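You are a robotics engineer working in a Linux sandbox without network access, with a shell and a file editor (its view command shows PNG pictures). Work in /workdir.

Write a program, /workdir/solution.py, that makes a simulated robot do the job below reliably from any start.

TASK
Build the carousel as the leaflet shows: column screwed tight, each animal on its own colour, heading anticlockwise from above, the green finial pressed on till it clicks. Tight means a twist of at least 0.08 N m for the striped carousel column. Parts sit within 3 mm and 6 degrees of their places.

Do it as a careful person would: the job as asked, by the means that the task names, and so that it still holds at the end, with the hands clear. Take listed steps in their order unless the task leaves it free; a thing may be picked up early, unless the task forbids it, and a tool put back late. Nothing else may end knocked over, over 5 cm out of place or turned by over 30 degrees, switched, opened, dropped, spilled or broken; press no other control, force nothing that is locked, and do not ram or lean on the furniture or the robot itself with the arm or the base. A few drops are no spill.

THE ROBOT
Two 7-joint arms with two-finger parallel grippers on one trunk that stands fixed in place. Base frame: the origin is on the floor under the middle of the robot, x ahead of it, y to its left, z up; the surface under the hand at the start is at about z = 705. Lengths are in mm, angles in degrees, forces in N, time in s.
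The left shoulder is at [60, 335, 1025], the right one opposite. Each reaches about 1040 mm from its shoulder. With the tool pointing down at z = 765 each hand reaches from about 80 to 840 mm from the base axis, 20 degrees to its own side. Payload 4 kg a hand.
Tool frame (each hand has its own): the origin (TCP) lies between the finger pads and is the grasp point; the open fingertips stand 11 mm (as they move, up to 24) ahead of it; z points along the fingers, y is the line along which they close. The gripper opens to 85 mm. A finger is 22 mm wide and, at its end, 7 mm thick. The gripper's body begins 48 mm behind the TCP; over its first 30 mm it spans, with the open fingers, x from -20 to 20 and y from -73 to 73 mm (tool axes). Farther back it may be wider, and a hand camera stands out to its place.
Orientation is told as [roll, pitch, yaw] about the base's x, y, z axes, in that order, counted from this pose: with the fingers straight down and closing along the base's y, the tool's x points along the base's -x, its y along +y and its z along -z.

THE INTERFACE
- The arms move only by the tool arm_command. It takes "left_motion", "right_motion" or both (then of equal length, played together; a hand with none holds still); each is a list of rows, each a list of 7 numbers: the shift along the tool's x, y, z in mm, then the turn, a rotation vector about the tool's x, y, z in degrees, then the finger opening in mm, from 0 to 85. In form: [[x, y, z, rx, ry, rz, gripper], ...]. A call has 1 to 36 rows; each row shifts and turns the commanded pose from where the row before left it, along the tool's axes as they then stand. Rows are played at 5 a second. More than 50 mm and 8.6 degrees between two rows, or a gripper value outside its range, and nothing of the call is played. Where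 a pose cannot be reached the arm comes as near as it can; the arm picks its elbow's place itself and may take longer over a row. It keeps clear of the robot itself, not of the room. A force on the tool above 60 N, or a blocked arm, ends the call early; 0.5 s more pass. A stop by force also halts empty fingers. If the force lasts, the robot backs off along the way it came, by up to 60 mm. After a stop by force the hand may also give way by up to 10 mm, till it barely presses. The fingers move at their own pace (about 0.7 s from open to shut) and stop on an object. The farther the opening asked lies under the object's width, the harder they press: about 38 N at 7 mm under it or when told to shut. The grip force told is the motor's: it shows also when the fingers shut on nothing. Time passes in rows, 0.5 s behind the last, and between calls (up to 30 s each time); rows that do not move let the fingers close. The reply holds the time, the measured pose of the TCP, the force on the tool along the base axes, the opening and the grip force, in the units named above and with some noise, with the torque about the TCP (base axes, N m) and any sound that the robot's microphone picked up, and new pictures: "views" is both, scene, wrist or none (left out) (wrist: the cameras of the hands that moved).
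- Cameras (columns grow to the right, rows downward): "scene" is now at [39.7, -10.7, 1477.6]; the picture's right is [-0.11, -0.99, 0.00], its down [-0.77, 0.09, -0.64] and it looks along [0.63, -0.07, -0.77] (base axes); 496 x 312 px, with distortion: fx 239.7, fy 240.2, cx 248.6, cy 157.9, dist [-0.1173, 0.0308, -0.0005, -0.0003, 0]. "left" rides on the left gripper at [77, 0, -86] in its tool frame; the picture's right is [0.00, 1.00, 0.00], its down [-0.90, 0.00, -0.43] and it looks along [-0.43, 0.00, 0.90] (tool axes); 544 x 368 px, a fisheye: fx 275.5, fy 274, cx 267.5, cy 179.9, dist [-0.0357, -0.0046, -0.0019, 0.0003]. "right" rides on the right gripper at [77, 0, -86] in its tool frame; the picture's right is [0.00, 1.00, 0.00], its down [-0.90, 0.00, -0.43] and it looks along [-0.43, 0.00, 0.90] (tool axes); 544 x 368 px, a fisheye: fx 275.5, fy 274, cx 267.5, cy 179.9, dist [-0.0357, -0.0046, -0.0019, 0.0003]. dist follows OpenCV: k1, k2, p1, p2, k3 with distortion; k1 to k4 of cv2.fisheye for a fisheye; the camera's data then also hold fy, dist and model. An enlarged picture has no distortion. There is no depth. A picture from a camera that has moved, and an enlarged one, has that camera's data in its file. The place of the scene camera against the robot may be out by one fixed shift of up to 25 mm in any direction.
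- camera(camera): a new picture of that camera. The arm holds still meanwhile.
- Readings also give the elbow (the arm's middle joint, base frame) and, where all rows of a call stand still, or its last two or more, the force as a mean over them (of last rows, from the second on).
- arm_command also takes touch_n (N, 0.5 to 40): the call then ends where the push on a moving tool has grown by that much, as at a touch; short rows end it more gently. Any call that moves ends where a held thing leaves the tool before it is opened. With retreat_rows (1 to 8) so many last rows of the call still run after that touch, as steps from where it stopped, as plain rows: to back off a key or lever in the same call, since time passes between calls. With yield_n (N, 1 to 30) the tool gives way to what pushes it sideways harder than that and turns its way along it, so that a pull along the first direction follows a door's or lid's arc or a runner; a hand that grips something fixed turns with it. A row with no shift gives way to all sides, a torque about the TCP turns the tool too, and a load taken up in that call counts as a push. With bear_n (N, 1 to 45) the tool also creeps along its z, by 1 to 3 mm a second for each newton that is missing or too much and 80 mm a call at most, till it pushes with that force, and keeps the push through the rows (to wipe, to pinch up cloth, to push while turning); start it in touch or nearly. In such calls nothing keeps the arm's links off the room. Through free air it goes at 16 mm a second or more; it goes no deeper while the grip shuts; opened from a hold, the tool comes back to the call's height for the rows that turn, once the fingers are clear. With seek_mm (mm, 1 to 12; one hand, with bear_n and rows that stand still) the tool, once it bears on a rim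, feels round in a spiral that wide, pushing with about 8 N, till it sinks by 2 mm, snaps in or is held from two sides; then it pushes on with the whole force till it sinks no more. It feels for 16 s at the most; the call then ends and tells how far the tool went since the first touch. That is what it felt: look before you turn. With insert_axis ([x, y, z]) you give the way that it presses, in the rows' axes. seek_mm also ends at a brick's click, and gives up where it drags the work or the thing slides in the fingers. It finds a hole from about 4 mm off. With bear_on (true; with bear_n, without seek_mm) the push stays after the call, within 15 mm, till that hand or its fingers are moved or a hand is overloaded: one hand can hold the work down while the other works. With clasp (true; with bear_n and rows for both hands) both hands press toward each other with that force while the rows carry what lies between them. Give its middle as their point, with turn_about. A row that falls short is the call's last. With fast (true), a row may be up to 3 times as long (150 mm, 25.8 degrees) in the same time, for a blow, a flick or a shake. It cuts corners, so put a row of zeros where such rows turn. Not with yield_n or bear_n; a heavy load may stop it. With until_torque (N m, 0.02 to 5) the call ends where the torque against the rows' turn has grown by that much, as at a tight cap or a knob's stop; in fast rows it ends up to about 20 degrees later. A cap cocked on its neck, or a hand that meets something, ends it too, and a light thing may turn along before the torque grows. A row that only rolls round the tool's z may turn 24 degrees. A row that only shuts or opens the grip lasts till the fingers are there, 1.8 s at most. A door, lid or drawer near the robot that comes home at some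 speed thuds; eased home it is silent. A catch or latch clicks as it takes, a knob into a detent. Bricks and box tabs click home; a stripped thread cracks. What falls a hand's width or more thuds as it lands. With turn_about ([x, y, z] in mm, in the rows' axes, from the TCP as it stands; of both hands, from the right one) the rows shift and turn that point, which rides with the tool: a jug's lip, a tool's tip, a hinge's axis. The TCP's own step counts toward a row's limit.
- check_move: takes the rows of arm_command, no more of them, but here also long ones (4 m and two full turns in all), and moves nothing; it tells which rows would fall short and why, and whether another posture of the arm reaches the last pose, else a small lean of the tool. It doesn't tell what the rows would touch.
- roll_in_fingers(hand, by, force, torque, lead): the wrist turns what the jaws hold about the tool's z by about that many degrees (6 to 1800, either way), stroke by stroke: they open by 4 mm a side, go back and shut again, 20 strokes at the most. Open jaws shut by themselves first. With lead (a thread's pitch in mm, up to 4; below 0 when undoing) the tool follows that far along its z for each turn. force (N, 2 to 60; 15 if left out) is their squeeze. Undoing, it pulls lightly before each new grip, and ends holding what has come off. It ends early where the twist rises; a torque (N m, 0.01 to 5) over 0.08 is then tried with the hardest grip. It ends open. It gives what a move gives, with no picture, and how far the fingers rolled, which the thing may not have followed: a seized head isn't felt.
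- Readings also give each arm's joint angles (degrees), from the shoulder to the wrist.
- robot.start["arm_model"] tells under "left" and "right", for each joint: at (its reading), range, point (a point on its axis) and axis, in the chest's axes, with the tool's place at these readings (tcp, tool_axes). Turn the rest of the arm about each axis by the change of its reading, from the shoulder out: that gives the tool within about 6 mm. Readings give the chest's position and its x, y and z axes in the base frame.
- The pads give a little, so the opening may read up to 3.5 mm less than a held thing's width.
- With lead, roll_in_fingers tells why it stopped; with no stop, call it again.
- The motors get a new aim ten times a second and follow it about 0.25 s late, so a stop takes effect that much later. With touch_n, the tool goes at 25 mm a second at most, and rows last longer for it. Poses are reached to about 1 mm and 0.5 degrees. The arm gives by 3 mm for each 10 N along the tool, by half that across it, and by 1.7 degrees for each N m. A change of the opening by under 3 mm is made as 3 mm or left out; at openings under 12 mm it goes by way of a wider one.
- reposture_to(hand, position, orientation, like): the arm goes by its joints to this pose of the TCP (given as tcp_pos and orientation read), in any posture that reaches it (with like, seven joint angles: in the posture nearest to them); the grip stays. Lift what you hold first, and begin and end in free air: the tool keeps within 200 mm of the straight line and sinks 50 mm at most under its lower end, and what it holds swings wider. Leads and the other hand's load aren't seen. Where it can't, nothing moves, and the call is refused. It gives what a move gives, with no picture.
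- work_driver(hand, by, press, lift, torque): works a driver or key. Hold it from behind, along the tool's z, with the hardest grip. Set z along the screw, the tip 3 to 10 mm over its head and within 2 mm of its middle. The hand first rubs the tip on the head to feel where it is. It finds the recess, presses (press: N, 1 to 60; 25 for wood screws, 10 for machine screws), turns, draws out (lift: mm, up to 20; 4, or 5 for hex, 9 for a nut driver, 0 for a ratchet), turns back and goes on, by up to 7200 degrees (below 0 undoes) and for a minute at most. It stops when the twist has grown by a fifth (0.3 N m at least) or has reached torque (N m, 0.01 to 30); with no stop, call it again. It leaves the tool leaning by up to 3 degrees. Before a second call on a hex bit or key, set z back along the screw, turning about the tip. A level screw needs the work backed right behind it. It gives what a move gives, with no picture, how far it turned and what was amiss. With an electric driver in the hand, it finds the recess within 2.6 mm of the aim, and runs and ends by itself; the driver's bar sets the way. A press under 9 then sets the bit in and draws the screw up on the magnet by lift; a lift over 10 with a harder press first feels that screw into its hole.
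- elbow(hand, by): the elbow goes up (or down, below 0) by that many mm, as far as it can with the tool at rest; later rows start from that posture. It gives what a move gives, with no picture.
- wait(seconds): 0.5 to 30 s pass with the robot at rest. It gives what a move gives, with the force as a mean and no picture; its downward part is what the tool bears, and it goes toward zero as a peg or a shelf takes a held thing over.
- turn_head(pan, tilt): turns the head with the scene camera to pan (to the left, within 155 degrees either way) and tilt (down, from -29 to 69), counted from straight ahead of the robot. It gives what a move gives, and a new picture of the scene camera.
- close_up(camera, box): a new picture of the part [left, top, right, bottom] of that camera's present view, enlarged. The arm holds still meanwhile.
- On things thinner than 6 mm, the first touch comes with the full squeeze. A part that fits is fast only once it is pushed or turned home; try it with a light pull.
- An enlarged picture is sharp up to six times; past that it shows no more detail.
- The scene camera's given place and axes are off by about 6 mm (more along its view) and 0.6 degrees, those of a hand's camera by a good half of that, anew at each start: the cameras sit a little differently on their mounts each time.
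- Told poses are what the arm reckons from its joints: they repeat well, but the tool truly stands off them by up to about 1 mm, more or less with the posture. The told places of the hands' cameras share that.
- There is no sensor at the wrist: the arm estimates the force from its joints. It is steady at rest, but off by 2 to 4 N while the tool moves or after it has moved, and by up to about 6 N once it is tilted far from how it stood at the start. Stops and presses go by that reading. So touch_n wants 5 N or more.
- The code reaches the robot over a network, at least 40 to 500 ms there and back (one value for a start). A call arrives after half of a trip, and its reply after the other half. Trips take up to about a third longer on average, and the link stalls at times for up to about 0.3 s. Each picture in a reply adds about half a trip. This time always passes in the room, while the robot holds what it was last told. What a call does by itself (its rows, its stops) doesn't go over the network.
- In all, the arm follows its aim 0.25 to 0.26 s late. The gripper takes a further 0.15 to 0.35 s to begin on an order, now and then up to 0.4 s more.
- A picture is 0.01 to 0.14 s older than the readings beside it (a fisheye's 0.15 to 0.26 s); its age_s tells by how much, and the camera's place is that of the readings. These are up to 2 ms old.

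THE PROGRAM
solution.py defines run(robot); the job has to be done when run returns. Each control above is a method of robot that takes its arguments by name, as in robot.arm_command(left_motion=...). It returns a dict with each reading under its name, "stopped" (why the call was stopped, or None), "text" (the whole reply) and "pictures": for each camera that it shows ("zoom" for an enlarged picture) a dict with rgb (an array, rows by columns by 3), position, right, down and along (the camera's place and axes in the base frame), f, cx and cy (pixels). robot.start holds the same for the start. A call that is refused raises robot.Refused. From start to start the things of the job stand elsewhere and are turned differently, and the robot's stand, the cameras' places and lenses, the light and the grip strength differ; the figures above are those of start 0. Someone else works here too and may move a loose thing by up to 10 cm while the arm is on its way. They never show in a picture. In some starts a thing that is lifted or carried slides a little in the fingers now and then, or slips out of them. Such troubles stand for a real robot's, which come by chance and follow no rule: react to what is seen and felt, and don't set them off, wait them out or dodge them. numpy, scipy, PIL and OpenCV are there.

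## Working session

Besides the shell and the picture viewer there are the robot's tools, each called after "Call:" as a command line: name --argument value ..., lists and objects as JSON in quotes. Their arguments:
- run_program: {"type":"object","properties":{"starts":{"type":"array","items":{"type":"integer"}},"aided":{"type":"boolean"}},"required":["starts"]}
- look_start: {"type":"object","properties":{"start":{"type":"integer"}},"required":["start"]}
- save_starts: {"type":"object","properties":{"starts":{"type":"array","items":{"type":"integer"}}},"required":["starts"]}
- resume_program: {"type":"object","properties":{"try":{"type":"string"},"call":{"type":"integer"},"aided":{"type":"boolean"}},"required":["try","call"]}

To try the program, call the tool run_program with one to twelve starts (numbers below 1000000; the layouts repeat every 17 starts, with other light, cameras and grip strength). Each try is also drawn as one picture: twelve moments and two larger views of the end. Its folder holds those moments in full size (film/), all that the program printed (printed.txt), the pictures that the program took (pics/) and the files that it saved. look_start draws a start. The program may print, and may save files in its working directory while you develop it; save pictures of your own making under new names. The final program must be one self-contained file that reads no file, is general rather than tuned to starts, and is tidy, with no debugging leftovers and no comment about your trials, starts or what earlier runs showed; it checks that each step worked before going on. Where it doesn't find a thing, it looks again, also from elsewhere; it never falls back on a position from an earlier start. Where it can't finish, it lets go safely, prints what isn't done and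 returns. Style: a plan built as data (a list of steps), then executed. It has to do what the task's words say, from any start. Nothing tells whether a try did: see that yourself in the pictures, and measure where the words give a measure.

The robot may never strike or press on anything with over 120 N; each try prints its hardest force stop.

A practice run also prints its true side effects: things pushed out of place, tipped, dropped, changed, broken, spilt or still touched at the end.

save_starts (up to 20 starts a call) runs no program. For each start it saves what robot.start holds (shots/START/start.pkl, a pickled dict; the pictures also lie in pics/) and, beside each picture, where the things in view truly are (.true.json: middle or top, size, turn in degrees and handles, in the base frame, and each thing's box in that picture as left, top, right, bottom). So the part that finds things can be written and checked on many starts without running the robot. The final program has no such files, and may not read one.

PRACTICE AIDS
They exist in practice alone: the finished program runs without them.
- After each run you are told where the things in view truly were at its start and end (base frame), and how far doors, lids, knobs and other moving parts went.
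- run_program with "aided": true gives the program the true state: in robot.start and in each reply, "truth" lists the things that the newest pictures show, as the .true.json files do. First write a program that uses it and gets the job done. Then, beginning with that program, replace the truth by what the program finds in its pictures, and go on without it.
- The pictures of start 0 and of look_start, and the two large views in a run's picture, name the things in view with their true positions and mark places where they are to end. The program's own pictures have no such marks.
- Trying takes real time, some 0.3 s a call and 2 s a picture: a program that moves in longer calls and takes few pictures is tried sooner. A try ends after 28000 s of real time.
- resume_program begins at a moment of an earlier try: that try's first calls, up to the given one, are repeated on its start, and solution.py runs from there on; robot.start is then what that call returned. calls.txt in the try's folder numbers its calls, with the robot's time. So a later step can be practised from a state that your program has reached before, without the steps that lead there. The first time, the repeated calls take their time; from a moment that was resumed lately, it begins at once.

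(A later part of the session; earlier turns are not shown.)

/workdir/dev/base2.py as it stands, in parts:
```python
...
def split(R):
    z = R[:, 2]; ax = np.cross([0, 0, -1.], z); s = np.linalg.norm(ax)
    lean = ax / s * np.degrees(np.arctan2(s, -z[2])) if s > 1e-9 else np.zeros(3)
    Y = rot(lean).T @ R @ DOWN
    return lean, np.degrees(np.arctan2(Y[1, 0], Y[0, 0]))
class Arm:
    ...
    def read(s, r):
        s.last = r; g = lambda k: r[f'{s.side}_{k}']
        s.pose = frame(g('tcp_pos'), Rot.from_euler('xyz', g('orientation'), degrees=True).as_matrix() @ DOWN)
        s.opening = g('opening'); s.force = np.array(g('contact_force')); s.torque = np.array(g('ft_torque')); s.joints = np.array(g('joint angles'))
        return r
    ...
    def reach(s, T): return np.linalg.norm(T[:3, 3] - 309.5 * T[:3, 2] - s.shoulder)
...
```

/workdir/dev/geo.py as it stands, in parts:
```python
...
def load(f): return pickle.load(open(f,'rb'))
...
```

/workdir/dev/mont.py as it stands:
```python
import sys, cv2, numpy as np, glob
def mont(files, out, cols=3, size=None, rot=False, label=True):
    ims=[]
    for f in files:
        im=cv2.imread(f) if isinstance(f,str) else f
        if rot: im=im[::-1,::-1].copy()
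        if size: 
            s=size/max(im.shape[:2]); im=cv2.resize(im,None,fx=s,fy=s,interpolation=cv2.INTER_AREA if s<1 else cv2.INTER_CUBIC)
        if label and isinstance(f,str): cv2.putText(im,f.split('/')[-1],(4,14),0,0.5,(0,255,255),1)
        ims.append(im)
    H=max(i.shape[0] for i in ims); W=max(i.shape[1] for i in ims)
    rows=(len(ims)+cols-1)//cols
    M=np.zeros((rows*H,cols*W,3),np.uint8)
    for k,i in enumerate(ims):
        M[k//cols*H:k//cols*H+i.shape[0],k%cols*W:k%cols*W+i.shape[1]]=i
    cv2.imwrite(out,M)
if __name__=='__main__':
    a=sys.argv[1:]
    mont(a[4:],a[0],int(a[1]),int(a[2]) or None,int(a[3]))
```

View /workdir/tmp/m.png

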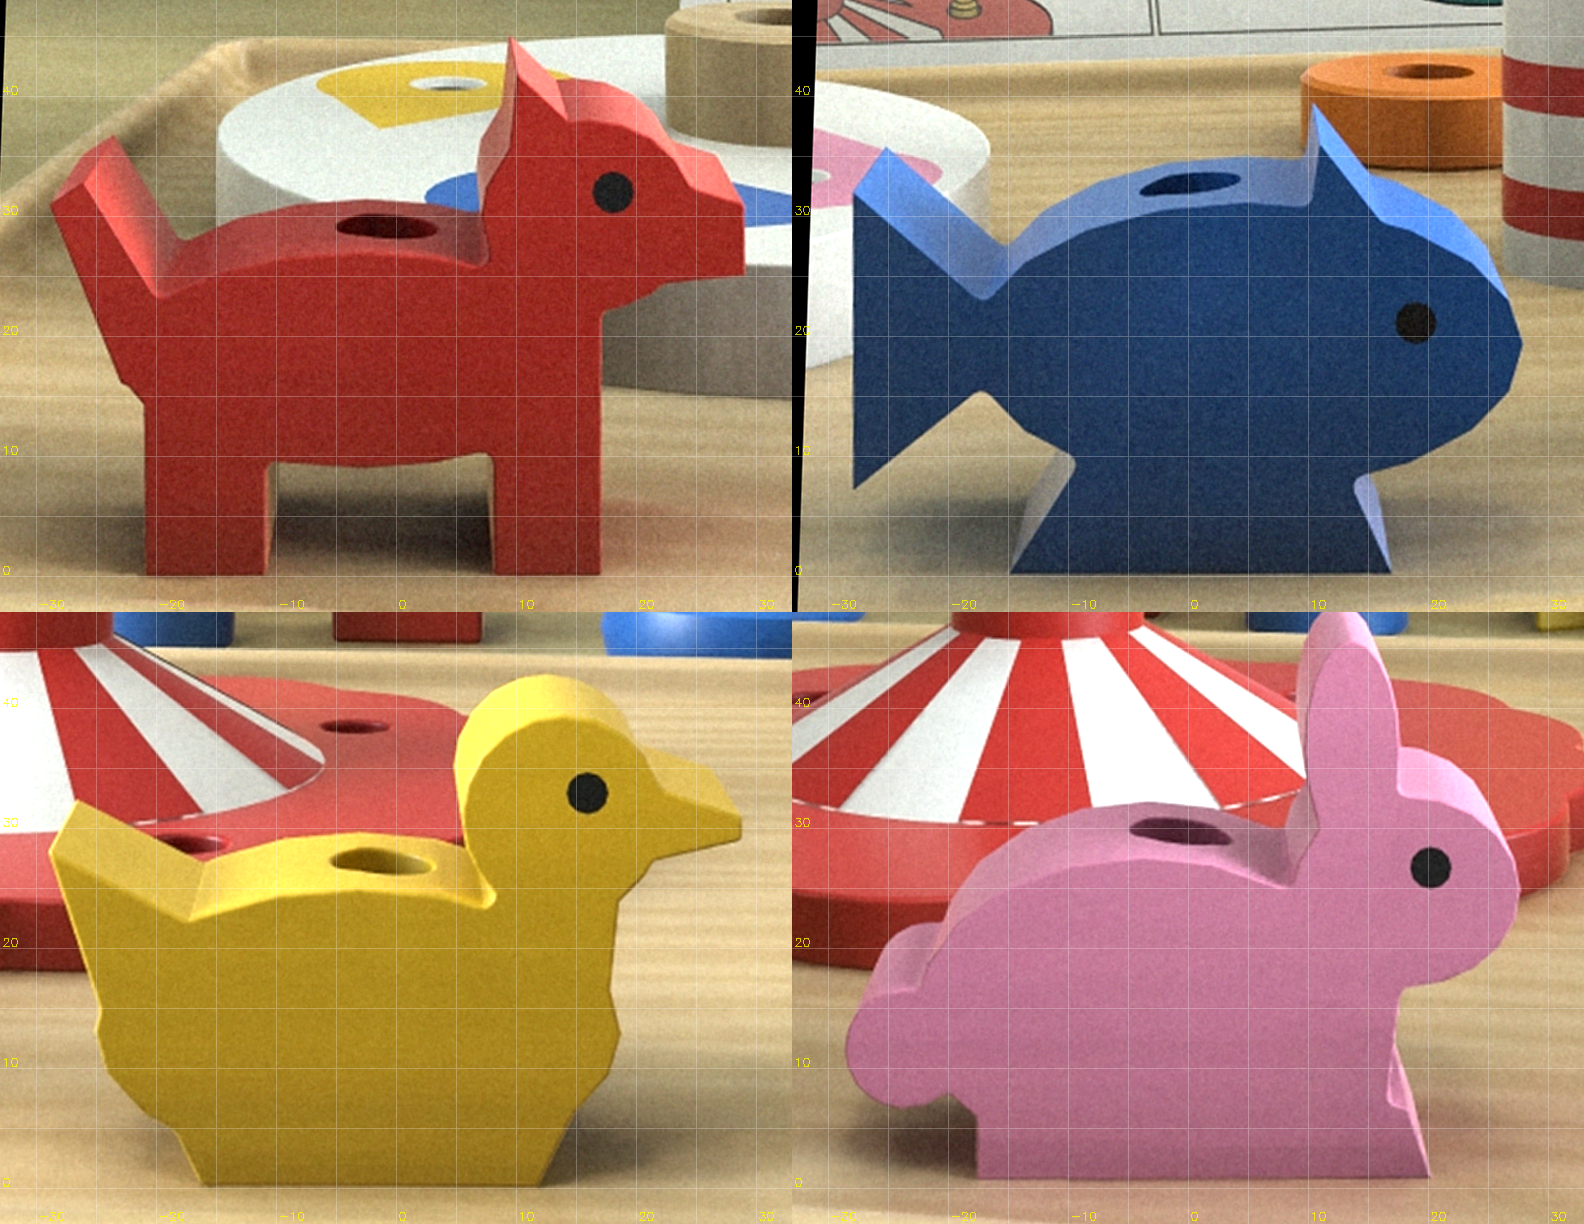

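View /workdir/tmp/m2.png

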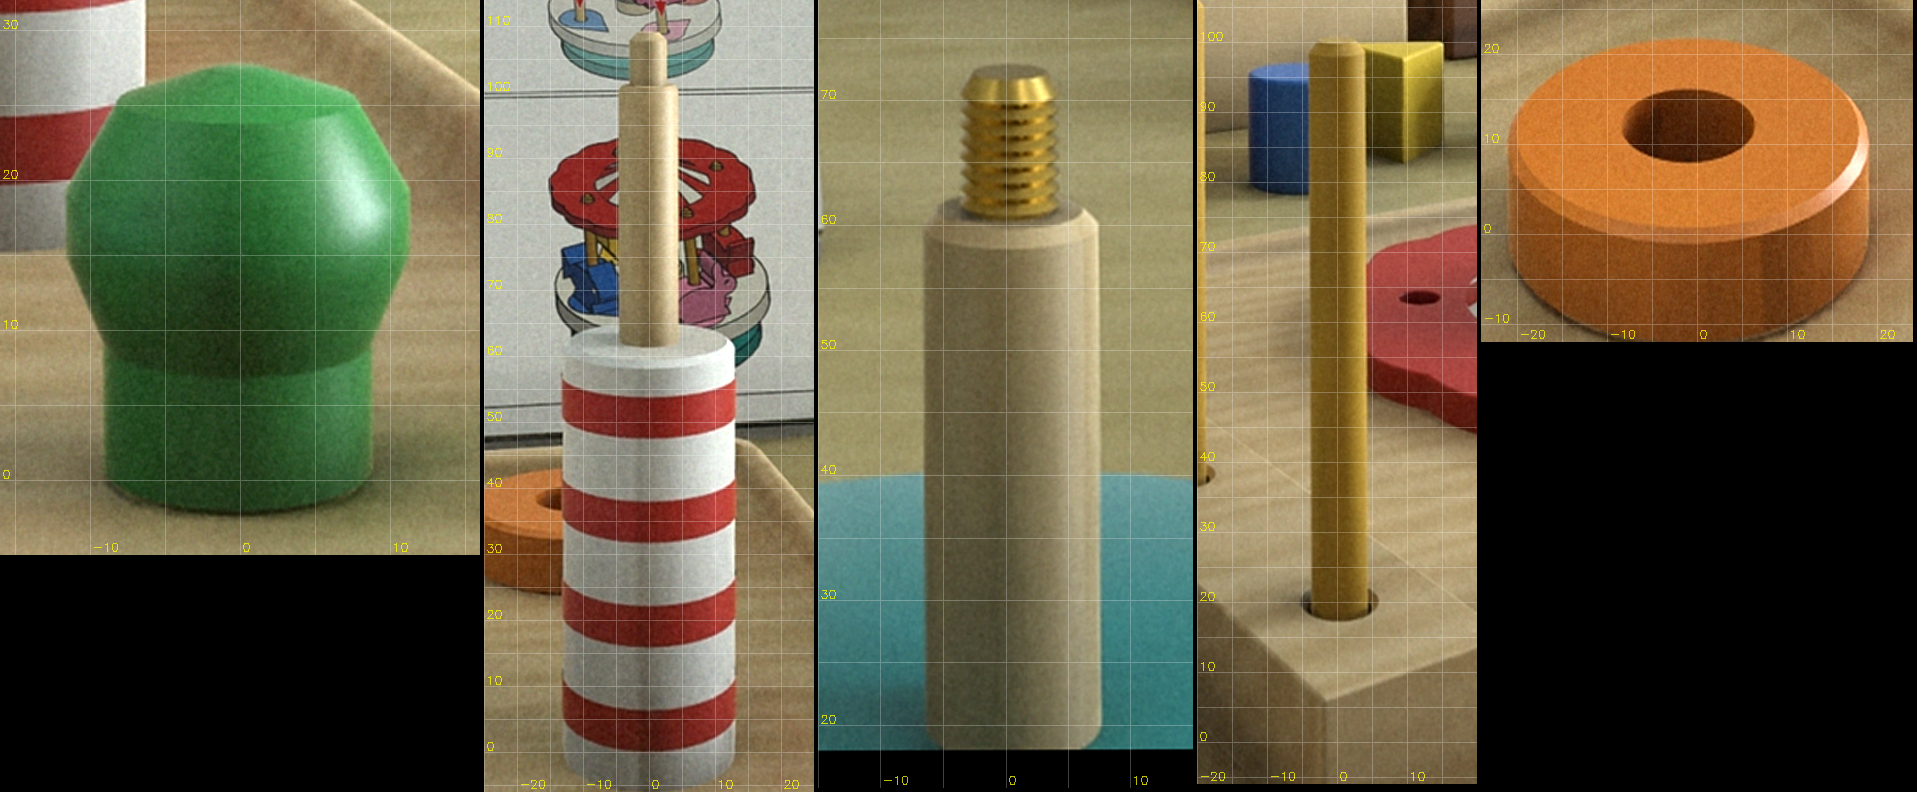

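View /workdir/tmp/m3.png

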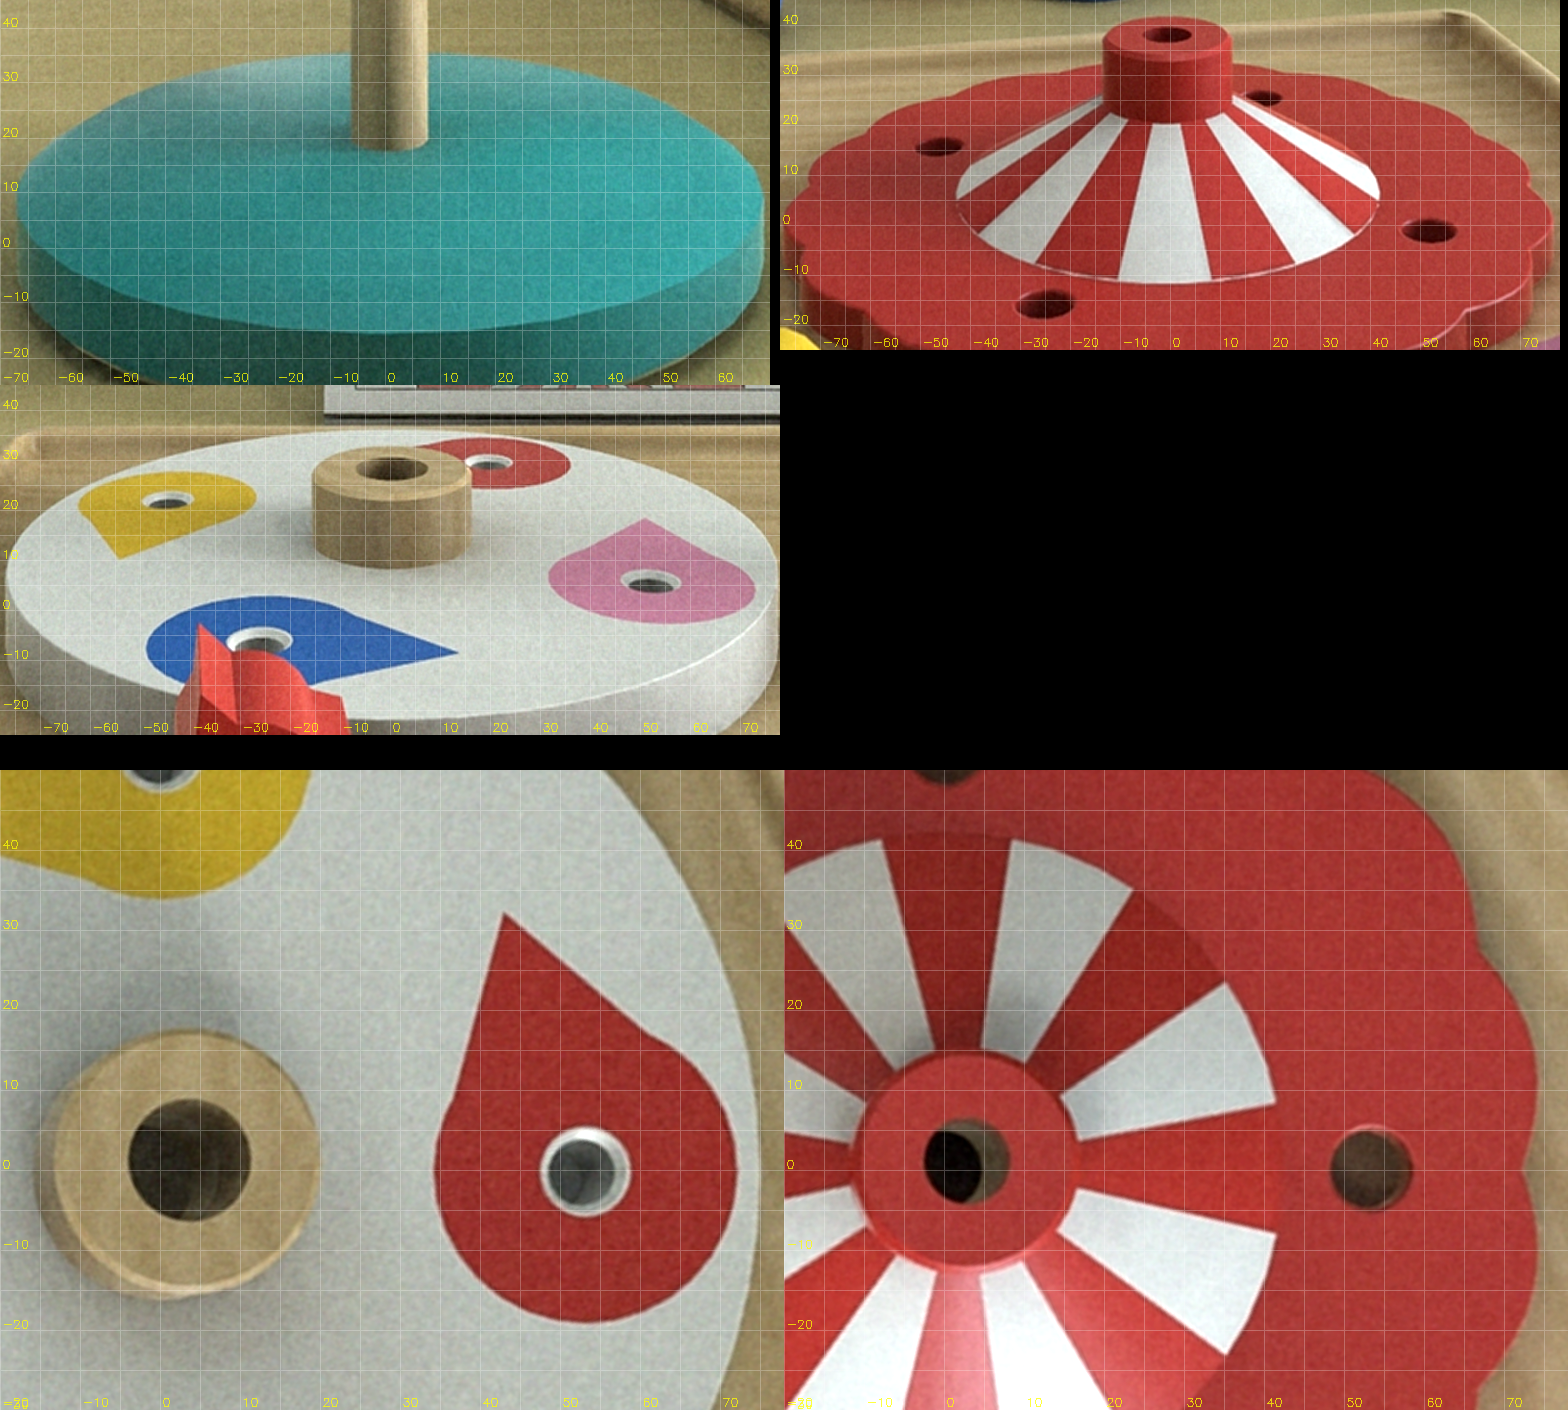

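```bash
cd /workdir; cat > dev/a_geometry.py <<'EOF'
"""Builds the toy carousel as its leaflet shows.

Every part is found by fitting a model of its edges to the hand cameras' pictures, taken with a grasp
chosen for reach and clearance, measured again in the fingers and then put on under a force guard.
Lengths are in mm, angles in degrees, forces in N.  Poses are 4 x 4 matrices in the base frame.
"""
from collections import namedtuple
from itertools import product

import cv2
import numpy as np
from scipy.spatial.transform import Rotation

# ------------------------------------------------------------------------------------------ geometry

X, Y, Z = np.eye(3)
DOWN = np.diag([-1.0, 1.0, -1.0])  # the tool's axes with the fingers straight down
inv, norm = np.linalg.inv, np.linalg.norm


def rot(vector):
    return Rotation.from_rotvec(np.array(vector, float), degrees=True).as_matrix()


def rotvec(matrix):
    return Rotation.from_matrix(matrix).as_rotvec(degrees=True)


def frame(position=(0, 0, 0), axes=np.eye(3)):
    pose = np.eye(4)
    pose[:3, :3], pose[:3, 3] = axes, position
    return pose


def apply(pose, points):
    return np.asarray(points, float) @ pose[:3, :3].T + pose[:3, 3]


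def shifted(pose, shift):
    return frame(shift) @ pose


def turned(pose, vector, pivot):
    return frame(pivot, rot(vector)) @ frame(-np.asarray(pivot, float)) @ pose


def unit(vectors):
    return vectors / (norm(vectors, axis=-1, keepdims=True) + 1e-12)


def wrap(angle, period=360):
    return (angle + period / 2) % period - period / 2


def bearing(vector):
    return np.degrees(np.arctan2(vector[1], vector[0]))


def radial(angle):
    angle = np.radians(angle)
    return np.stack([np.cos(angle), np.sin(angle), 0 * angle], -1)


def swing(start, end):
    """The rotation vector of the shortest turn that takes one direction to another."""
    axis = np.cross(start, end)
    return unit(axis) * np.degrees(np.arctan2(norm(axis), start @ end))


def tilt(pose):
    return norm(swing(Z, pose[:3, 2]))


def heading(pose):
    """The turn about the vertical that is left of a pose once it is set upright."""
    return bearing(rot(swing(pose[:3, 2], Z)) @ pose[:3, 0])


def upright(position, yaw=0.0):
    return frame(position, rot(yaw * Z))


EOF
cat > dev/b_shapes.py <<'EOF'
# -------------------------------------------------------------------------------------------- shapes

# Hue, its tolerance, and the saturations at which a colour begins to count and counts in full.
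PAINTS = {
    'red': (1, 17, 0.35, 0.6), 'pink': (337, 22, 0.1, 0.27), 'orange': (24, 13, 0.55, 0.75),
    'yellow': (45, 15, 0.55, 0.75), 'gold': (41, 15, 0.45, 0.7), 'green': (115, 42, 0.2, 0.42),
    'teal': (172, 28, 0.15, 0.35), 'blue': (214, 24, 0.2, 0.42),
}
CHANNELS = list(PAINTS) + ['white', 'light']


def stroke(corners, spacing, closed=True):
    """Points along a line through corners, with their tangents."""
    corners = np.asarray(corners, float)
    points, tangents = [], []
    for a, b in zip(corners, np.roll(corners, -1, 0) if closed else corners[1:]):
        count = max(1, round(norm(b - a) / spacing))
        points.append(a + np.outer((np.arange(count) + 0.5) / count, b - a))
        tangents.append(np.tile(unit(b - a), (count, 1)))
    return np.vstack(points), np.vstack(tangents)


def arc(centre, radius, start=0, end=360, spacing=1.5):
    count = max(8, round(abs(np.radians(end - start)) * radius / spacing))
    return np.asarray(centre, float) + radius * radial(np.linspace(start, end, count + 1))


class Shape:
    """A solid, turned about z or (given a width) cut out of a board, and the edges seen on it.

    The section is listed anticlockwise as (radius or x, z).  An edge sample holds its place, its tangent,
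    the way to its coloured side, and the normals of the faces that meet there.
    """
    GRID, MARGIN = 0.25, 12

    def __init__(self, section, paint, width=None):
        self.section, self.paint, self.width = np.array(section, float), paint, width
        whole = self.section if width else np.vstack([self.section, self.section[::-1] * [-1, 1]])
        self.corner = whole.min(0) - self.MARGIN
        size = np.ceil((np.ptp(whole, axis=0) + 2 * self.MARGIN) / self.GRID).astype(int)
        solid = np.zeros(size[::-1], np.uint8)
        cv2.fillPoly(solid, [np.round((whole - self.corner) / self.GRID).astype(np.int32)], 1)
        outer, inner = (cv2.distanceTransform(mask, cv2.DIST_L2, 5) for mask in (1 - solid, solid))
        self.field = (outer - inner) * self.GRID
        line = stroke(self.section, 3)[0]
        if width:
            self.skin = np.vstack([np.insert(line, 1, y, 1) for y in np.linspace(-width / 2, width / 2, 5)])
        else:
            self.skin = np.vstack([arc(z * Z, r, spacing=4) for r, z in line])
        self.centre = (self.skin.min(0) + self.skin.max(0)) / 2
        self.radius = norm(self.skin - self.centre, axis=1).max()
        self.edges, self.channels, self.drawn = np.zeros((0, 5, 3)), np.zeros(0, int), np.zeros(0, bool)

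    def distance(self, points):
        """The signed distance from the solid, up to about MARGIN."""
        across = points[..., 0] if self.width else np.hypot(points[..., 0], points[..., 1])
        i, j = (np.clip(np.round((v - self.corner[k]) / self.GRID), 0, self.field.shape[1 - k] - 1).astype(int)
                for k, v in enumerate((across, points[..., 2])))
        return np.maximum(self.field[j, i], abs(points[..., 1]) - self.width / 2) if self.width else self.field[j, i]

    def add(self, channel, points, tangents, first, second=None):
        """With two normals an edge counts where it is on the outline; with one it is drawn on that face."""
        inward = np.cross(first, tangents) if second is None else -(first + second)
        edges = np.stack(np.broadcast_arrays(points, tangents, unit(inward), first,
                                             first if second is None else second), -2).reshape(-1, 5, 3)
        self.edges = np.vstack([self.edges, edges])
        self.channels = np.append(self.channels, np.full(len(edges), CHANNELS.index(channel)))
        self.drawn = np.append(self.drawn, np.full(len(edges), second is None))

    def draw(self, channel, corners, normal=Z, spacing=1.5):
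        """A line on a face, with the channel high on its left."""
        self.add(channel, *stroke(corners, spacing, closed=False), normal)
        return self

    def outline(self, channel=None, heights=(-1, 999), spacing=1.2):
        channel = channel or self.paint
        corners = np.insert(self.section, 1, 0, 1)
        sides = unit(np.roll(corners, -1, 0) - corners)
        normals = np.cross(Y, sides)
        for k, (corner, normal, before) in enumerate(zip(corners, normals, np.roll(normals, 1, 0))):
            points, tangents = stroke([corner, corners[(k + 1) % len(corners)]], spacing, closed=False)
            keep = (points[:, 2] >= heights[0]) & (points[:, 2] <= heights[1])
            convex = before @ sides[k] < -1e-3 and heights[0] <= corner[2] <= heights[1]
            if self.width:
                for side in (-Y, Y):
                    self.add(channel, points + side * self.width / 2, tangents, side, normal)
                if convex:
                    ends = [corner - Y * self.width / 2, corner + Y * self.width / 2]
                    self.add(channel, *stroke(ends, spacing, closed=False), before, normal)
                continue
            for angle in np.arange(0, 360, 4) if abs(normal[0]) > 1e-3 and points[0, 0] > 0 else []:
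                turn, back, on = (rot((angle + d) * Z) for d in (0, -2, 2))
                self.add(channel, points[keep] @ turn.T, tangents[keep] @ turn.T, back @ normal, on @ normal)
            if convex and corner[0] > 0:
                out = arc([0, 0, 0], corner[0], spacing=spacing)[:-1] / corner[0]
                self.add(channel, corner[0] * out + corner[2] * Z, np.cross(Z, out),
                         before[0] * out + before[2] * Z, normal[0] * out + normal[2] * Z)
        return self


def animal(section, paint):
    shape = Shape(section, paint, width=20).outline()
    back = shape.skin[(abs(shape.skin[:, 0]) < 6) & (shape.skin[:, 1] == 0) & (shape.skin[:, 2] > 20)]
    back = back[np.argsort(back[:, 0])]
    bore = arc([0, 0, 0], 4.4, 360, 0, spacing=0.8)
    bore[:, 2] = np.interp(bore[:, 0], back[:, 0], back[:, 2])
    return shape.draw('light', bore)


def foot():
    return Shape([(0, 0), (62, 0), (66, 2), (66, 14), (20, 20), (7, 20), (7, 60), (6, 61), (4, 61), (4, 72), (0, 72)],
                 'teal').outline(heights=(1, 19), spacing=2)


def ring():
    shape = Shape([(7.4, 0), (19, 0), (20, 1), (20, 11), (19, 12), (7.4, 12)], 'orange').outline(spacing=0.8)
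    return shape.draw('light', arc(12 * Z, 7.4, 360, 0, 0.8)).draw('light', arc(0 * Z, 7.4, spacing=0.8), -Z)


def platform():
    shape = Shape([(0, 0), (75, 0), (75, 14), (16, 14), (16, 28), (0, 28)], 'white').outline(heights=(0, 14), spacing=3)
    patch = np.vstack([arc([53, 0, 14], 19, 160, 420), [[61, 17.2, 14], [42.7, 32, 14], [36.5, 9.4, 14]]])
    for angle, paint in zip(range(0, 360, 90), PATCHES):
        turn = rot(angle * Z).T
        shape.draw(paint, patch @ turn).draw(paint, arc([53, 0, 14], 5.7, 360, 0, 1) @ turn)
    return shape


def column():
    shape = Shape([(0, 0), (13, 0), (13, 62), (12, 63), (4.5, 63), (4.5, 101), (3, 101), (3, 109), (0, 109)], 'red')
    out = radial(np.arange(0, 360, 5))
    for low in 5 + 15 * np.arange(4):
        shape.outline(heights=(low + 0.5, low + 5.5), spacing=0.7)
        for height, way in ((low, 1), (low + 6, -1)):
            shape.add('red', 13 * out + height * Z, way * np.cross(Z, out), out)
    return shape


def canopy():
    shape = Shape([(0, 0), (74, 0), (74, 8), (42, 8), (13, 26), (13, 38), (0, 38)], 'red')
    angles = np.arange(0, 360, 1.5)
    rim, along = stroke((72 + 2 * abs(np.sin(np.radians(8 * angles))))[:, None] * radial(angles), 3)
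    for face, height in ((-Z, 0), (Z, 8)):
        shape.add('red', rim + height * Z, along, face, np.cross(along, Z))
    for angle in range(0, 360, 45):
        white = [13 * radial(angle + 33.75) + 26 * Z, *arc(8 * Z, 42, angle + 33.75, angle + 11.25),
                 13 * radial(angle + 11.25) + 26 * Z]
        shape.draw('red', white, unit(18 * radial(angle + 22.5) + 29 * Z))
    for angle in range(0, 360, 90):
        shape.draw('light', arc(53 * radial(angle) + 8 * Z, 5.2, 360, 0, 0.8))
    return shape


def pole():
    return Shape([(0, 0), (2.6, 0), (4, 1.5), (4, 98.5), (2.6, 100), (0, 100)], 'gold').outline(spacing=0.8)


def finial():
    return Shape([(0, 0), (9, 0), (9, 9), (11.3, 16), (11.5, 19), (8, 25), (1.5, 27.2), (0, 27.2)],
                 'green').outline(spacing=0.6)


PATCHES = ['red', 'yellow', 'blue', 'pink']  # anticlockwise round the platform
EOF
cat > dev/c_vision.py <<'EOF'
# -------------------------------------------------------------------------------------------- vision

Fit = namedtuple('Fit', 'pose share count')  # share: the part of the visible edges that was found


class Shot:
    """A picture with its camera's pose; hidden(points) tells where other things are in the way."""

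    def __init__(self, picture, camera, hidden=None):
        self.picture, self.camera, self.hidden = picture, camera, hidden
        self.rgb = cv2.GaussianBlur(picture['rgb'].astype(np.float32), (0, 0), 0.7)
        self.focal = np.array([picture['f'], picture.get('fy', picture['f'])])
        self.middle = np.array([picture['cx'], picture['cy']])
        self.size = np.array(self.rgb.shape[1::-1])
        self.maps = {}

    def project(self, points, camera=None):
        local = apply(inv(self.camera if camera is None else camera), points)
        off = norm(local[..., :2], axis=-1) + 1e-9
        if self.picture.get('model') == 'fisheye':
            angle = np.arctan2(off, local[..., 2])
            spread = angle * np.polyval([*self.picture['dist'][::-1], 1], angle ** 2)
        else:
            spread = off / np.maximum(local[..., 2], 1e-3)
        return self.middle + self.focal * local[..., :2] * (spread / off)[..., None]

    def point(self, pixel, height):
        """Where the ray of a pixel meets a level plane."""
        flat = (np.asarray(pixel) - self.middle) / self.focal
        if self.picture.get('model') == 'fisheye':
            angles = np.linspace(0, 1.4, 200)
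            spread = angles * np.polyval([*self.picture['dist'][::-1], 1], angles ** 2)
            flat = unit(flat) * np.tan(np.interp(norm(flat), spread, angles))
        ray = self.camera[:3, :3] @ [*flat, 1]
        return self.camera[:3, 3] + ray * (height - self.camera[2, 3]) / min(ray[2], -1e-3)

    def channel(self, name):
        if name not in self.maps:
            top = self.rgb.max(2)
            saturation = (top - self.rgb.min(2)) / (top + 5)
            if name == 'light':
                self.maps[name] = np.log(top + 10)
            elif name == 'white':
                self.maps[name] = np.clip((0.6 - saturation) * 3, 0, 1.5) * np.clip(top / 30 - 1, 0, 1)
            else:
                hue, tolerance, low, high = PAINTS[name]
                off = abs(wrap(cv2.cvtColor(self.rgb, cv2.COLOR_RGB2HSV)[..., 0] - hue))
                self.maps[name] = (np.clip((saturation - low) / (high - low), 0, 1)
                                   * np.clip(2.5 * (1 - off / tolerance), 0, 1))
        return self.maps[name]

    def sample(self, channels, pixels):
        """Values at pixels (one row for each edge sample), each row in its own channel."""
        values = np.zeros(pixels.shape[:2], np.float32)
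        for index in np.unique(channels):
            rows = channels == index
            values[rows] = remap(self.channel(CHANNELS[index]), pixels[rows])
        return values

    def edges(self, shape, pose, check=True):
        """The indices of the edge samples in view, their pixels, inward normals and pixels per mm."""
        eye = apply(inv(pose), self.camera[:3, 3])
        sight = unit(eye - shape.edges[:, 0])
        first, second = (np.einsum('ij,ij->i', sight, shape.edges[:, k]) for k in (3, 4))
        index = np.flatnonzero(np.where(shape.drawn, first > 0.15, first * second < 0))
        points, tangents, inward = (shape.edges[index, k] for k in range(3))
        pixels, ahead, inside = (self.project(apply(pose, points + 0.1 * step)) for step in (0, tangents, inward))
        normals = unit(ahead - pixels) @ [[0, 1], [-1, 0]]
        normals *= np.sign(np.einsum('ij,ij->i', normals, inside - pixels))[:, None]
        scale = self.focal[0] / norm(eye - points, axis=1)
        keep = (abs(pixels - self.size / 2) < self.size / 2 - 5).all(1) & (norm(ahead - pixels, axis=1) > 0.025 * scale)
        if check:
            steps = np.arange(1.5, 2 * shape.radius, 2.0)[:, None, None] * sight[index]
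            keep &= ~(shape.distance(points + steps) < -0.5).any(0)
            keep &= ~(shape.distance(points - steps) < -0.5).any(0) | shape.drawn[index]
            if self.hidden:
                keep &= ~self.hidden(apply(pose, points))
        return index[keep], pixels[keep], normals[keep], scale[keep]

    def seek(self, channels, pixels, normals, reach):
        """How far along its normal the picture's edge lies from each sample (pixels); nan where there is none."""
        steps = np.arange(-np.ceil(reach.max()) - 4, np.ceil(reach.max()) + 4.1, 0.5)
        lines = pixels[:, None] + steps[:, None] * normals[:, None]
        values = self.sample(channels, lines)
        rise = np.pad(values[:, 8:] - values[:, :-8], ((0, 0), (4, 4)))
        rise *= abs(steps) <= reach[:, None]
        best = np.clip(np.argmax(rise * (1 - 0.3 * abs(steps) / reach[:, None]), 1), 7, len(steps) - 8)
        rows = np.arange(len(best))
        colours = remap(self.rgb, lines[rows[:, None], best[:, None] + np.arange(-7, 8)])
        change = colours[:, -3:].mean(1) - colours[:, :3].mean(1)
        slope = np.maximum(np.einsum('ijk,ik->ij', np.diff(colours, axis=1), change), 0) ** 2 + 1e-9
        found = steps[best] + slope @ (np.arange(14) - 6.5) * 0.5 / slope.sum(1)
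        return np.where(rise[rows, best] > 0.27, found, np.nan)


def remap(image, pixels):
    return cv2.remap(image, pixels.astype(np.float32), None, cv2.INTER_LINEAR, borderMode=cv2.BORDER_REPLICATE)


def nudged(pose, change, pivot):
    return shifted(turned(pose, change[3:6], pivot), change[:3])


def fit(shape, shots, guess, spread, reach=4.0, mount=None):
    """Refines a pose by the edges in the shots.

    spread: how far the guess may be out, along and about the base's axes.  Given a mount, the camera's
    place on the hand is refined too: mount is changed in place, and the shots' cameras with it.
    """
    spread = np.array([*spread, *([5, 5, 5, 0.5, 0.5, 0.5] if mount is not None else [])], float)
    pivot, change = apply(guess, shape.centre), np.zeros(len(spread))
    cameras = [shot.camera for shot in shots]

    def state(change):
        shift = np.eye(4) if mount is None else frame(change[6:9], rot(change[9:]))
        return nudged(guess, change, pivot), shift

    for width in [reach] * 2 + [max(reach * 0.6 ** k, 0.8) for k in range(1, 6)]:
        pose, shift = state(change)
        trials = [state(change + 0.01 * step) for step in np.eye(len(change))]
        slopes, misses, total = [np.zeros((0, len(change)))], [np.zeros(0)], 0
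        for shot, camera in zip(shots, cameras):
            shot.camera = camera @ shift
            index, pixels, normals, scale = shot.edges(shape, pose)
            total += len(index)
            if len(index):
                miss = shot.seek(shape.channels[index], pixels, normals, np.maximum(width * scale, 2.0)) / scale
                moved = np.array([shot.project(apply(p, shape.edges[index, 0]), camera @ s) for p, s in trials])
                slope = np.einsum('kij,ij->ik', moved - pixels, normals) / 0.01 / scale[:, None]
                slopes.append(slope[np.isfinite(miss)])
                misses.append(miss[np.isfinite(miss)])
        slope, miss = np.vstack(slopes), np.concatenate(misses)
        step = np.zeros(len(change))
        for _ in range(4):
            weight = 4 / (1 + ((miss - slope @ step) / (0.3 * width)) ** 2) ** 2
            step = np.linalg.solve(slope.T * weight @ slope + np.diag(spread ** -2.0),
                                   slope.T * weight @ miss - change / spread ** 2)
        change += step
    pose, shift = state(change)
    for shot, camera in zip(shots, cameras):
        shot.camera = camera @ shift
    if mount is not None:
        mount[:] = mount @ shift
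    count = int((abs(miss - slope @ step) < 0.5).sum())
    return Fit(pose, count / max(total, 1), count)


def search(shape, shot, poses, shifts, blur=2.5, keep=4):
    """The few poses, out of each of poses moved by each of shifts, whose edges suit the picture best."""
    ranked = []
    for pose in poses:
        index, pixels, normals, scale = shot.edges(shape, pose, check=False)
        pick = np.arange(len(index))[::1 + len(index) // 250]
        if len(pick) < 10:
            continue
        centre = apply(pose, shape.centre)
        moves = shot.project(centre + shifts) - shot.project(centre)
        inner, outer = (shot.sample(shape.channels[index[pick]],
                                    (pixels + way * blur * scale[:, None] * normals)[pick, None] + moves)
                        for way in (1, -1))
        scores = np.clip(inner - outer, -1, 1).mean(0)
        ranked.append((scores.max(), shifted(pose, shifts[scores.argmax()])))
    return [pose for _, pose in sorted(ranked, key=lambda entry: -entry[0])[:keep]]


def grid(reach, step, first=X, second=Y):
    steps = np.arange(-reach, reach + 0.1, step)
    return np.array([a * first + b * second for a, b in product(steps, steps)])


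EOF
cat > dev/prof0.py <<'EOF'
import numpy as np
def cv(px,x0,y0,hole,dz):
    return [(round((a-x0)/12-33-hole,2),round(48-(b-y0)/12-dz,2)) for a,b in px]
PROF={
'dog':cv([(147,574),(264,574),(264,463),(360,467),(420,464),(494,453),(494,574),(600,574),(600,313),(640,298),(660,284),(743,275),(743,205),(697,191),(680,155),(650,131),(610,120),(565,119),(518,70),(510,135),(488,185),(488,266),(400,255),(330,253),(240,266),(160,298),(85,186),(51,205),(121,381),(147,402)],0,0,-.8,.17),
'fish':cv([(1010,573),(1391,573),(1352,479),(1410,463),(1470,433),(1510,390),(1522,343),(1510,302),(1470,258),(1430,234),(1382,220),(1320,143),(1312,207),(1245,203),(1165,207),(1090,226),(1030,256),(982,301),(853,192),(853,490),(982,389),(1028,431),(1078,458)],792,0,0,.25),
'duck':cv([(205,1184),(540,1184),(578,1108),(610,1072),(621,1032),(610,990),(619,902),(655,860),(741,839),(741,818),(645,785),(625,750),(595,726),(550,716),(505,730),(475,765),(465,815),(478,865),(497,908),(430,895),(360,890),(270,897),(188,920),(50,850),(102,1010),(97,1032),(107,1072),(145,1113),(175,1130)],0,612,-1.2,.33),
'rabbit':cv([(979,1177),(1430,1177),(1408,1108),(1386,1100),(1395,1040),(1400,990),(1440,984),(1480,966),(1510,930),(1521,888),(1510,845),(1480,810),(1440,795),(1396,792),(1394,720),(1378,670),(1350,641),(1325,660),(1310,710),(1308,770),(1318,830),(1295,888),(1220,866),(1140,858),(1060,868),(990,900),(940,945),(920,988),(885,992),(858,1015),(846,1050),(858,1085),(885,1105),(915,1107),(950,1092),(979,1118)],792,612,-.5,.9)}
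EOF
cat > dev/vt.py <<'EOF'
import sys, glob, pickle, time; sys.path.insert(0,'/workdir/dev')
for f in ('a_geometry','b_shapes','c_vision'): exec(open(f'/workdir/dev/{f}.py').read())
from mont import mont
np.set_printoptions(precision=2, suppress=True, linewidth=170)
def NN(side): return frame([76.7,0,-86.9 if side=='left' else -85.5],np.array([[0,1,0],[-.9028,0,-.43],[-.43,0,.9028]]).T)
MOUNT={'004':[-3.96,4.19,7.42,.35,-.18,.24],'005':[-3.41,0.75,3.5,-0.03,0.04,-0.4],'006':[-2.55,1.76,1.55,.07,.15,-.43]}
def shot_of(f):
    p=pickle.load(open(f,'rb')); d=MOUNT[f.split('/')[-2][:3]]
    T=p['tool'] if 'tool' in p else frame(p['tcp'],p['R'])
    return Shot(p,T@NN(p.get('side','left'))@frame(d[:3],rot(d[3:])))
def overlay(shot,items,s=1,gain=1.3):
    im=cv2.resize(np.clip(shot.picture['rgb'][:,:,::-1]*gain,0,255).astype(np.uint8),None,fx=s,fy=s,interpolation=cv2.INTER_CUBIC)
    for shape,pose in items:
        index,pixels,normals,scale=shot.edges(shape,pose)
        if not len(index): continue
        miss=shot.seek(shape.channels[index],pixels,normals,np.maximum(.8*scale,2))/scale
        for u,m in zip(pixels,miss):
            c=(0,255,0) if abs(m)<.25 else (255,255,0) if abs(m)<.5 else (255,0,255)
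            cv2.circle(im,tuple(int(v) for v in ((u+.5)*s-.5)*16),14,c,-1,cv2.LINE_AA,4)
    return im
def show(T): return f'{T[:3,3]} yaw {heading(T):.2f} tilt {swing(Z,T[:3,2])[:2]}'
EOF
cat > dev/t4.py <<'EOF'
from vt import *
from prof0 import PROF
A='runs/005_start10/'; B='runs/006_start4/'
t=time.time()
cases=[('platform',platform(),glob.glob(A+'Lplat?.pkl'),[749,250,711],-24),('canopy',canopy(),glob.glob(B+'Rcan?.pkl'),[771,-484,711],-33),
('foot',foot(),glob.glob(B+'Rfoot?.pkl'),[731,-154,705],0),('column',column(),glob.glob(A+'column[012].pkl'),[721,99,711],0),
('ring',ring(),[A+'ring0.pkl',A+'column2.pkl'],[801,100,711],0),('finial',finial(),glob.glob(A+'finial?.pkl'),[646,90,711],0),('pole',pole(),[B+'pole3.pkl',B+'pole0.pkl'],[662,-337,711],0),
('dog',animal(PROF['dog'],'red'),glob.glob(A+'dog?.pkl'),[631,283,711],-81),('fish',animal(PROF['fish'],'blue'),glob.glob(A+'fish?.pkl'),[635,168,711],-101),
('duck',animal(PROF['duck'],'yellow'),glob.glob(B+'duck?.pkl'),[651,-427,711],87),('rabbit',animal(PROF['rabbit'],'pink'),glob.glob(B+'rabbit?.pkl'),[656,-528,711],-78)]
print('build',time.time()-t)
if __name__=='__main__':
  ims=[]
  for n,sh,fs,p,yaw in cases:
    shots=[shot_of(f) for f in sorted(fs)]; t=time.time()
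    r=fit(sh,shots,upright(p,yaw),[5,5,5,3,3,5]); print(n,len(sh.edges),show(r.pose),round(r.share,2),r.count,round(time.time()-t,2))
    for s in shots:
        q=fit(sh,[s],r.pose,[5,5,5,3,3,5],1.5); print('     ',q.pose[:3,3]-r.pose[:3,3],rotvec(q.pose[:3,:3]@r.pose[:3,:3].T),round(q.share,2),q.count)
    ims.append(overlay(shots[1 if len(shots)>2 else 0],[(sh,r.pose)]))
  mont(ims,'tmp/m.png',4,450)
EOF
python3 dev/t4.py
```

```text
build 0.31824731826782227
platform 1268 [749.23 249.74 711.04] yaw -23.96 tilt [-0.06  0.09] 0.97 5186 1.32
      [ 0.22  0.19 -0.43] [ 0.08 -0.05  0.02] 0.96 643
      [ 0.16 -0.12 -0.09] [-0.01 -0.08 -0.06] 0.95 640
      [ 0.08  0.15 -0.19] [-0.05 -0.08  0.04] 0.96 643
      [-0.11  0.07 -0.3 ] [-0.13 -0.04 -0.02] 0.99 657
      [-0.   -0.06 -0.16] [-0.15 -0.15 -0.03] 1.0 659
      [ 0.06 -0.2  -0.25] [-0.12 -0.12 -0.02] 1.0 659
      [-0.06  0.12 -0.45] [-0.1  -0.2  -0.03] 1.0 659
      [ 0.14 -0.15 -0.17] [ 0.1  -0.07  0.01] 0.95 637
canopy 1100 [ 771.15 -483.86  711.63] yaw -32.98 tilt [-0.1  -0.08] 0.86 5099 0.7
      [ 0.31 -0.03 -0.26] [-0.06 -0.13 -0.01] 0.92 666
      [-0.78  0.16  0.78] [ 0.02 -0.02 -0.03] 0.96 691
      [-0.21 -0.24 -0.31] [ 0.04  0.15 -0.01] 0.87 629
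      [0.02 0.05 1.45] [ 0.28 -0.1   0.  ] 0.91 697
      [0.11 0.16 1.38] [ 0.1  -0.07 -0.03] 0.92 700
      [ 0.26 -0.21  0.57] [-0.42 -0.48 -0.03] 0.86 643
      [-0.17  0.13  1.1 ] [ 0.08  0.26 -0.05] 0.92 703
      [-0.4  -0.6   0.74] [0.17 0.02 0.05] 0.94 681
foot 2754 [ 730.84 -154.07  705.42] yaw 0.10 tilt [-0.13 -0.06] 0.83 538 0.12
      [0.12 0.16 0.12] [0.29 0.35 0.19] 0.79 173
      [ 0.02 -0.1   0.22] [0.41 0.03 0.86] 0.78 170
      [-0.09 -0.1  -0.22] [-0.24 -0.54  0.  ] 1.0 207
column 3276 [721.22  99.04 712.04] yaw 1.48 tilt [0.07 0.27] 0.89 822 0.13
      [-0.18 -0.01  0.42] [-0.17 -0.39  0.12] 0.92 283
      [-0.08  0.21  0.22] [-0.13 -0.23 -0.08] 0.88 269
      [-0.   -0.06 -0.12] [-0.15 -0.24  0.24] 0.87 268
ring 3634 [801.87 100.49 710.89] yaw 1.40 tilt [-0.17  0.11] 0.88 427 0.13
      [-0.03  0.16 -0.32] [ 0.46 -0.66  0.09] 0.88 213
      [ 0.52 -0.35 -0.24] [0.04 0.03 0.18] 0.95 231
finial 5382 [646.25  89.91 711.3 ] yaw 0.06 tilt [-0.57 -0.7 ] 0.93 638 0.16
      [ 2.14 -0.14 -0.4 ] [ 0.66  0.17 -0.01] 0.99 177
      [ 0.78 -1.05 -0.5 ] [-0.29  0.17 -0.11] 0.97 181
      [ 1.64  1.11 -0.93] [ 0.95  0.05 -0.15] 0.97 181
      [ 1.05 -0.43 -1.06] [-1.51 -2.31  0.01] 0.85 124
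pole 11532 [ 661.39 -337.19  710.81] yaw 0.31 tilt [-0.24  0.21] 0.72 396 0.09
      [ 0.4  -0.22 -0.23] [-0.21 -0.36 -0.03] 0.71 194
      [ 0.11 -2.53 -6.67] [ 1.03 -0.17 -0.08] 0.82 223
dog 731 [630.71 282.85 711.04] yaw -81.00 tilt [0.06 0.1 ] 0.91 876 0.25
      [-0.81 -0.15  0.36] [-0.07  0.18 -0.07] 0.93 223
      [-0.28  0.19 -0.37] [ 0.56  0.8  -0.02] 0.98 250
      [-0.09 -0.08  0.05] [0.   0.19 0.16] 0.97 251
      [0.06 0.48 0.42] [ 0.49 -0.44  0.05] 0.86 176
fish 644 [635.28 168.03 711.08] yaw -101.08 tilt [-0.02  0.26] 0.85 771 0.25
      [-0.23 -0.05  0.04] [-0.03  0.29 -0.38] 0.88 194
      [0.05 0.05 0.04] [0.23 0.06 0.12] 0.9 218
      [ 0.01 -0.04 -0.09] [ 0.01 -0.26  0.05] 0.91 210
      [-0.22  0.13  0.81] [0.03 0.   0.03] 0.66 139
duck 671 [ 651.38 -427.19  711.63] yaw 86.80 tilt [ 0.28 -0.17] 0.85 711 0.24
      [-0.07 -0.02  0.19] [ 0.06 -0.15  0.  ] 0.88 184
      [-0.25  0.15  0.12] [0.06 0.45 0.39] 0.93 192
      [-0.16 -0.07  0.32] [0.14 0.12 0.14] 0.93 204
      [-0.52 -0.   -0.31] [-0.14 -0.24  0.12] 0.82 171
rabbit 817 [ 655.87 -527.24  711.95] yaw -78.23 tilt [-0.04  0.22] 0.88 763 0.24
      [ 0.3  -0.02  0.69] [ 0.07 -1.06  0.35] 0.92 184
      [-0.61  0.36  0.25] [0.48 0.42 0.55] 0.78 170
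      [-1.3  -0.69  1.25] [-0.    0.03  0.19] 0.96 220
      [-1.96 -0.58  0.51] [-0.23 -0.14  0.06] 0.93 207
```

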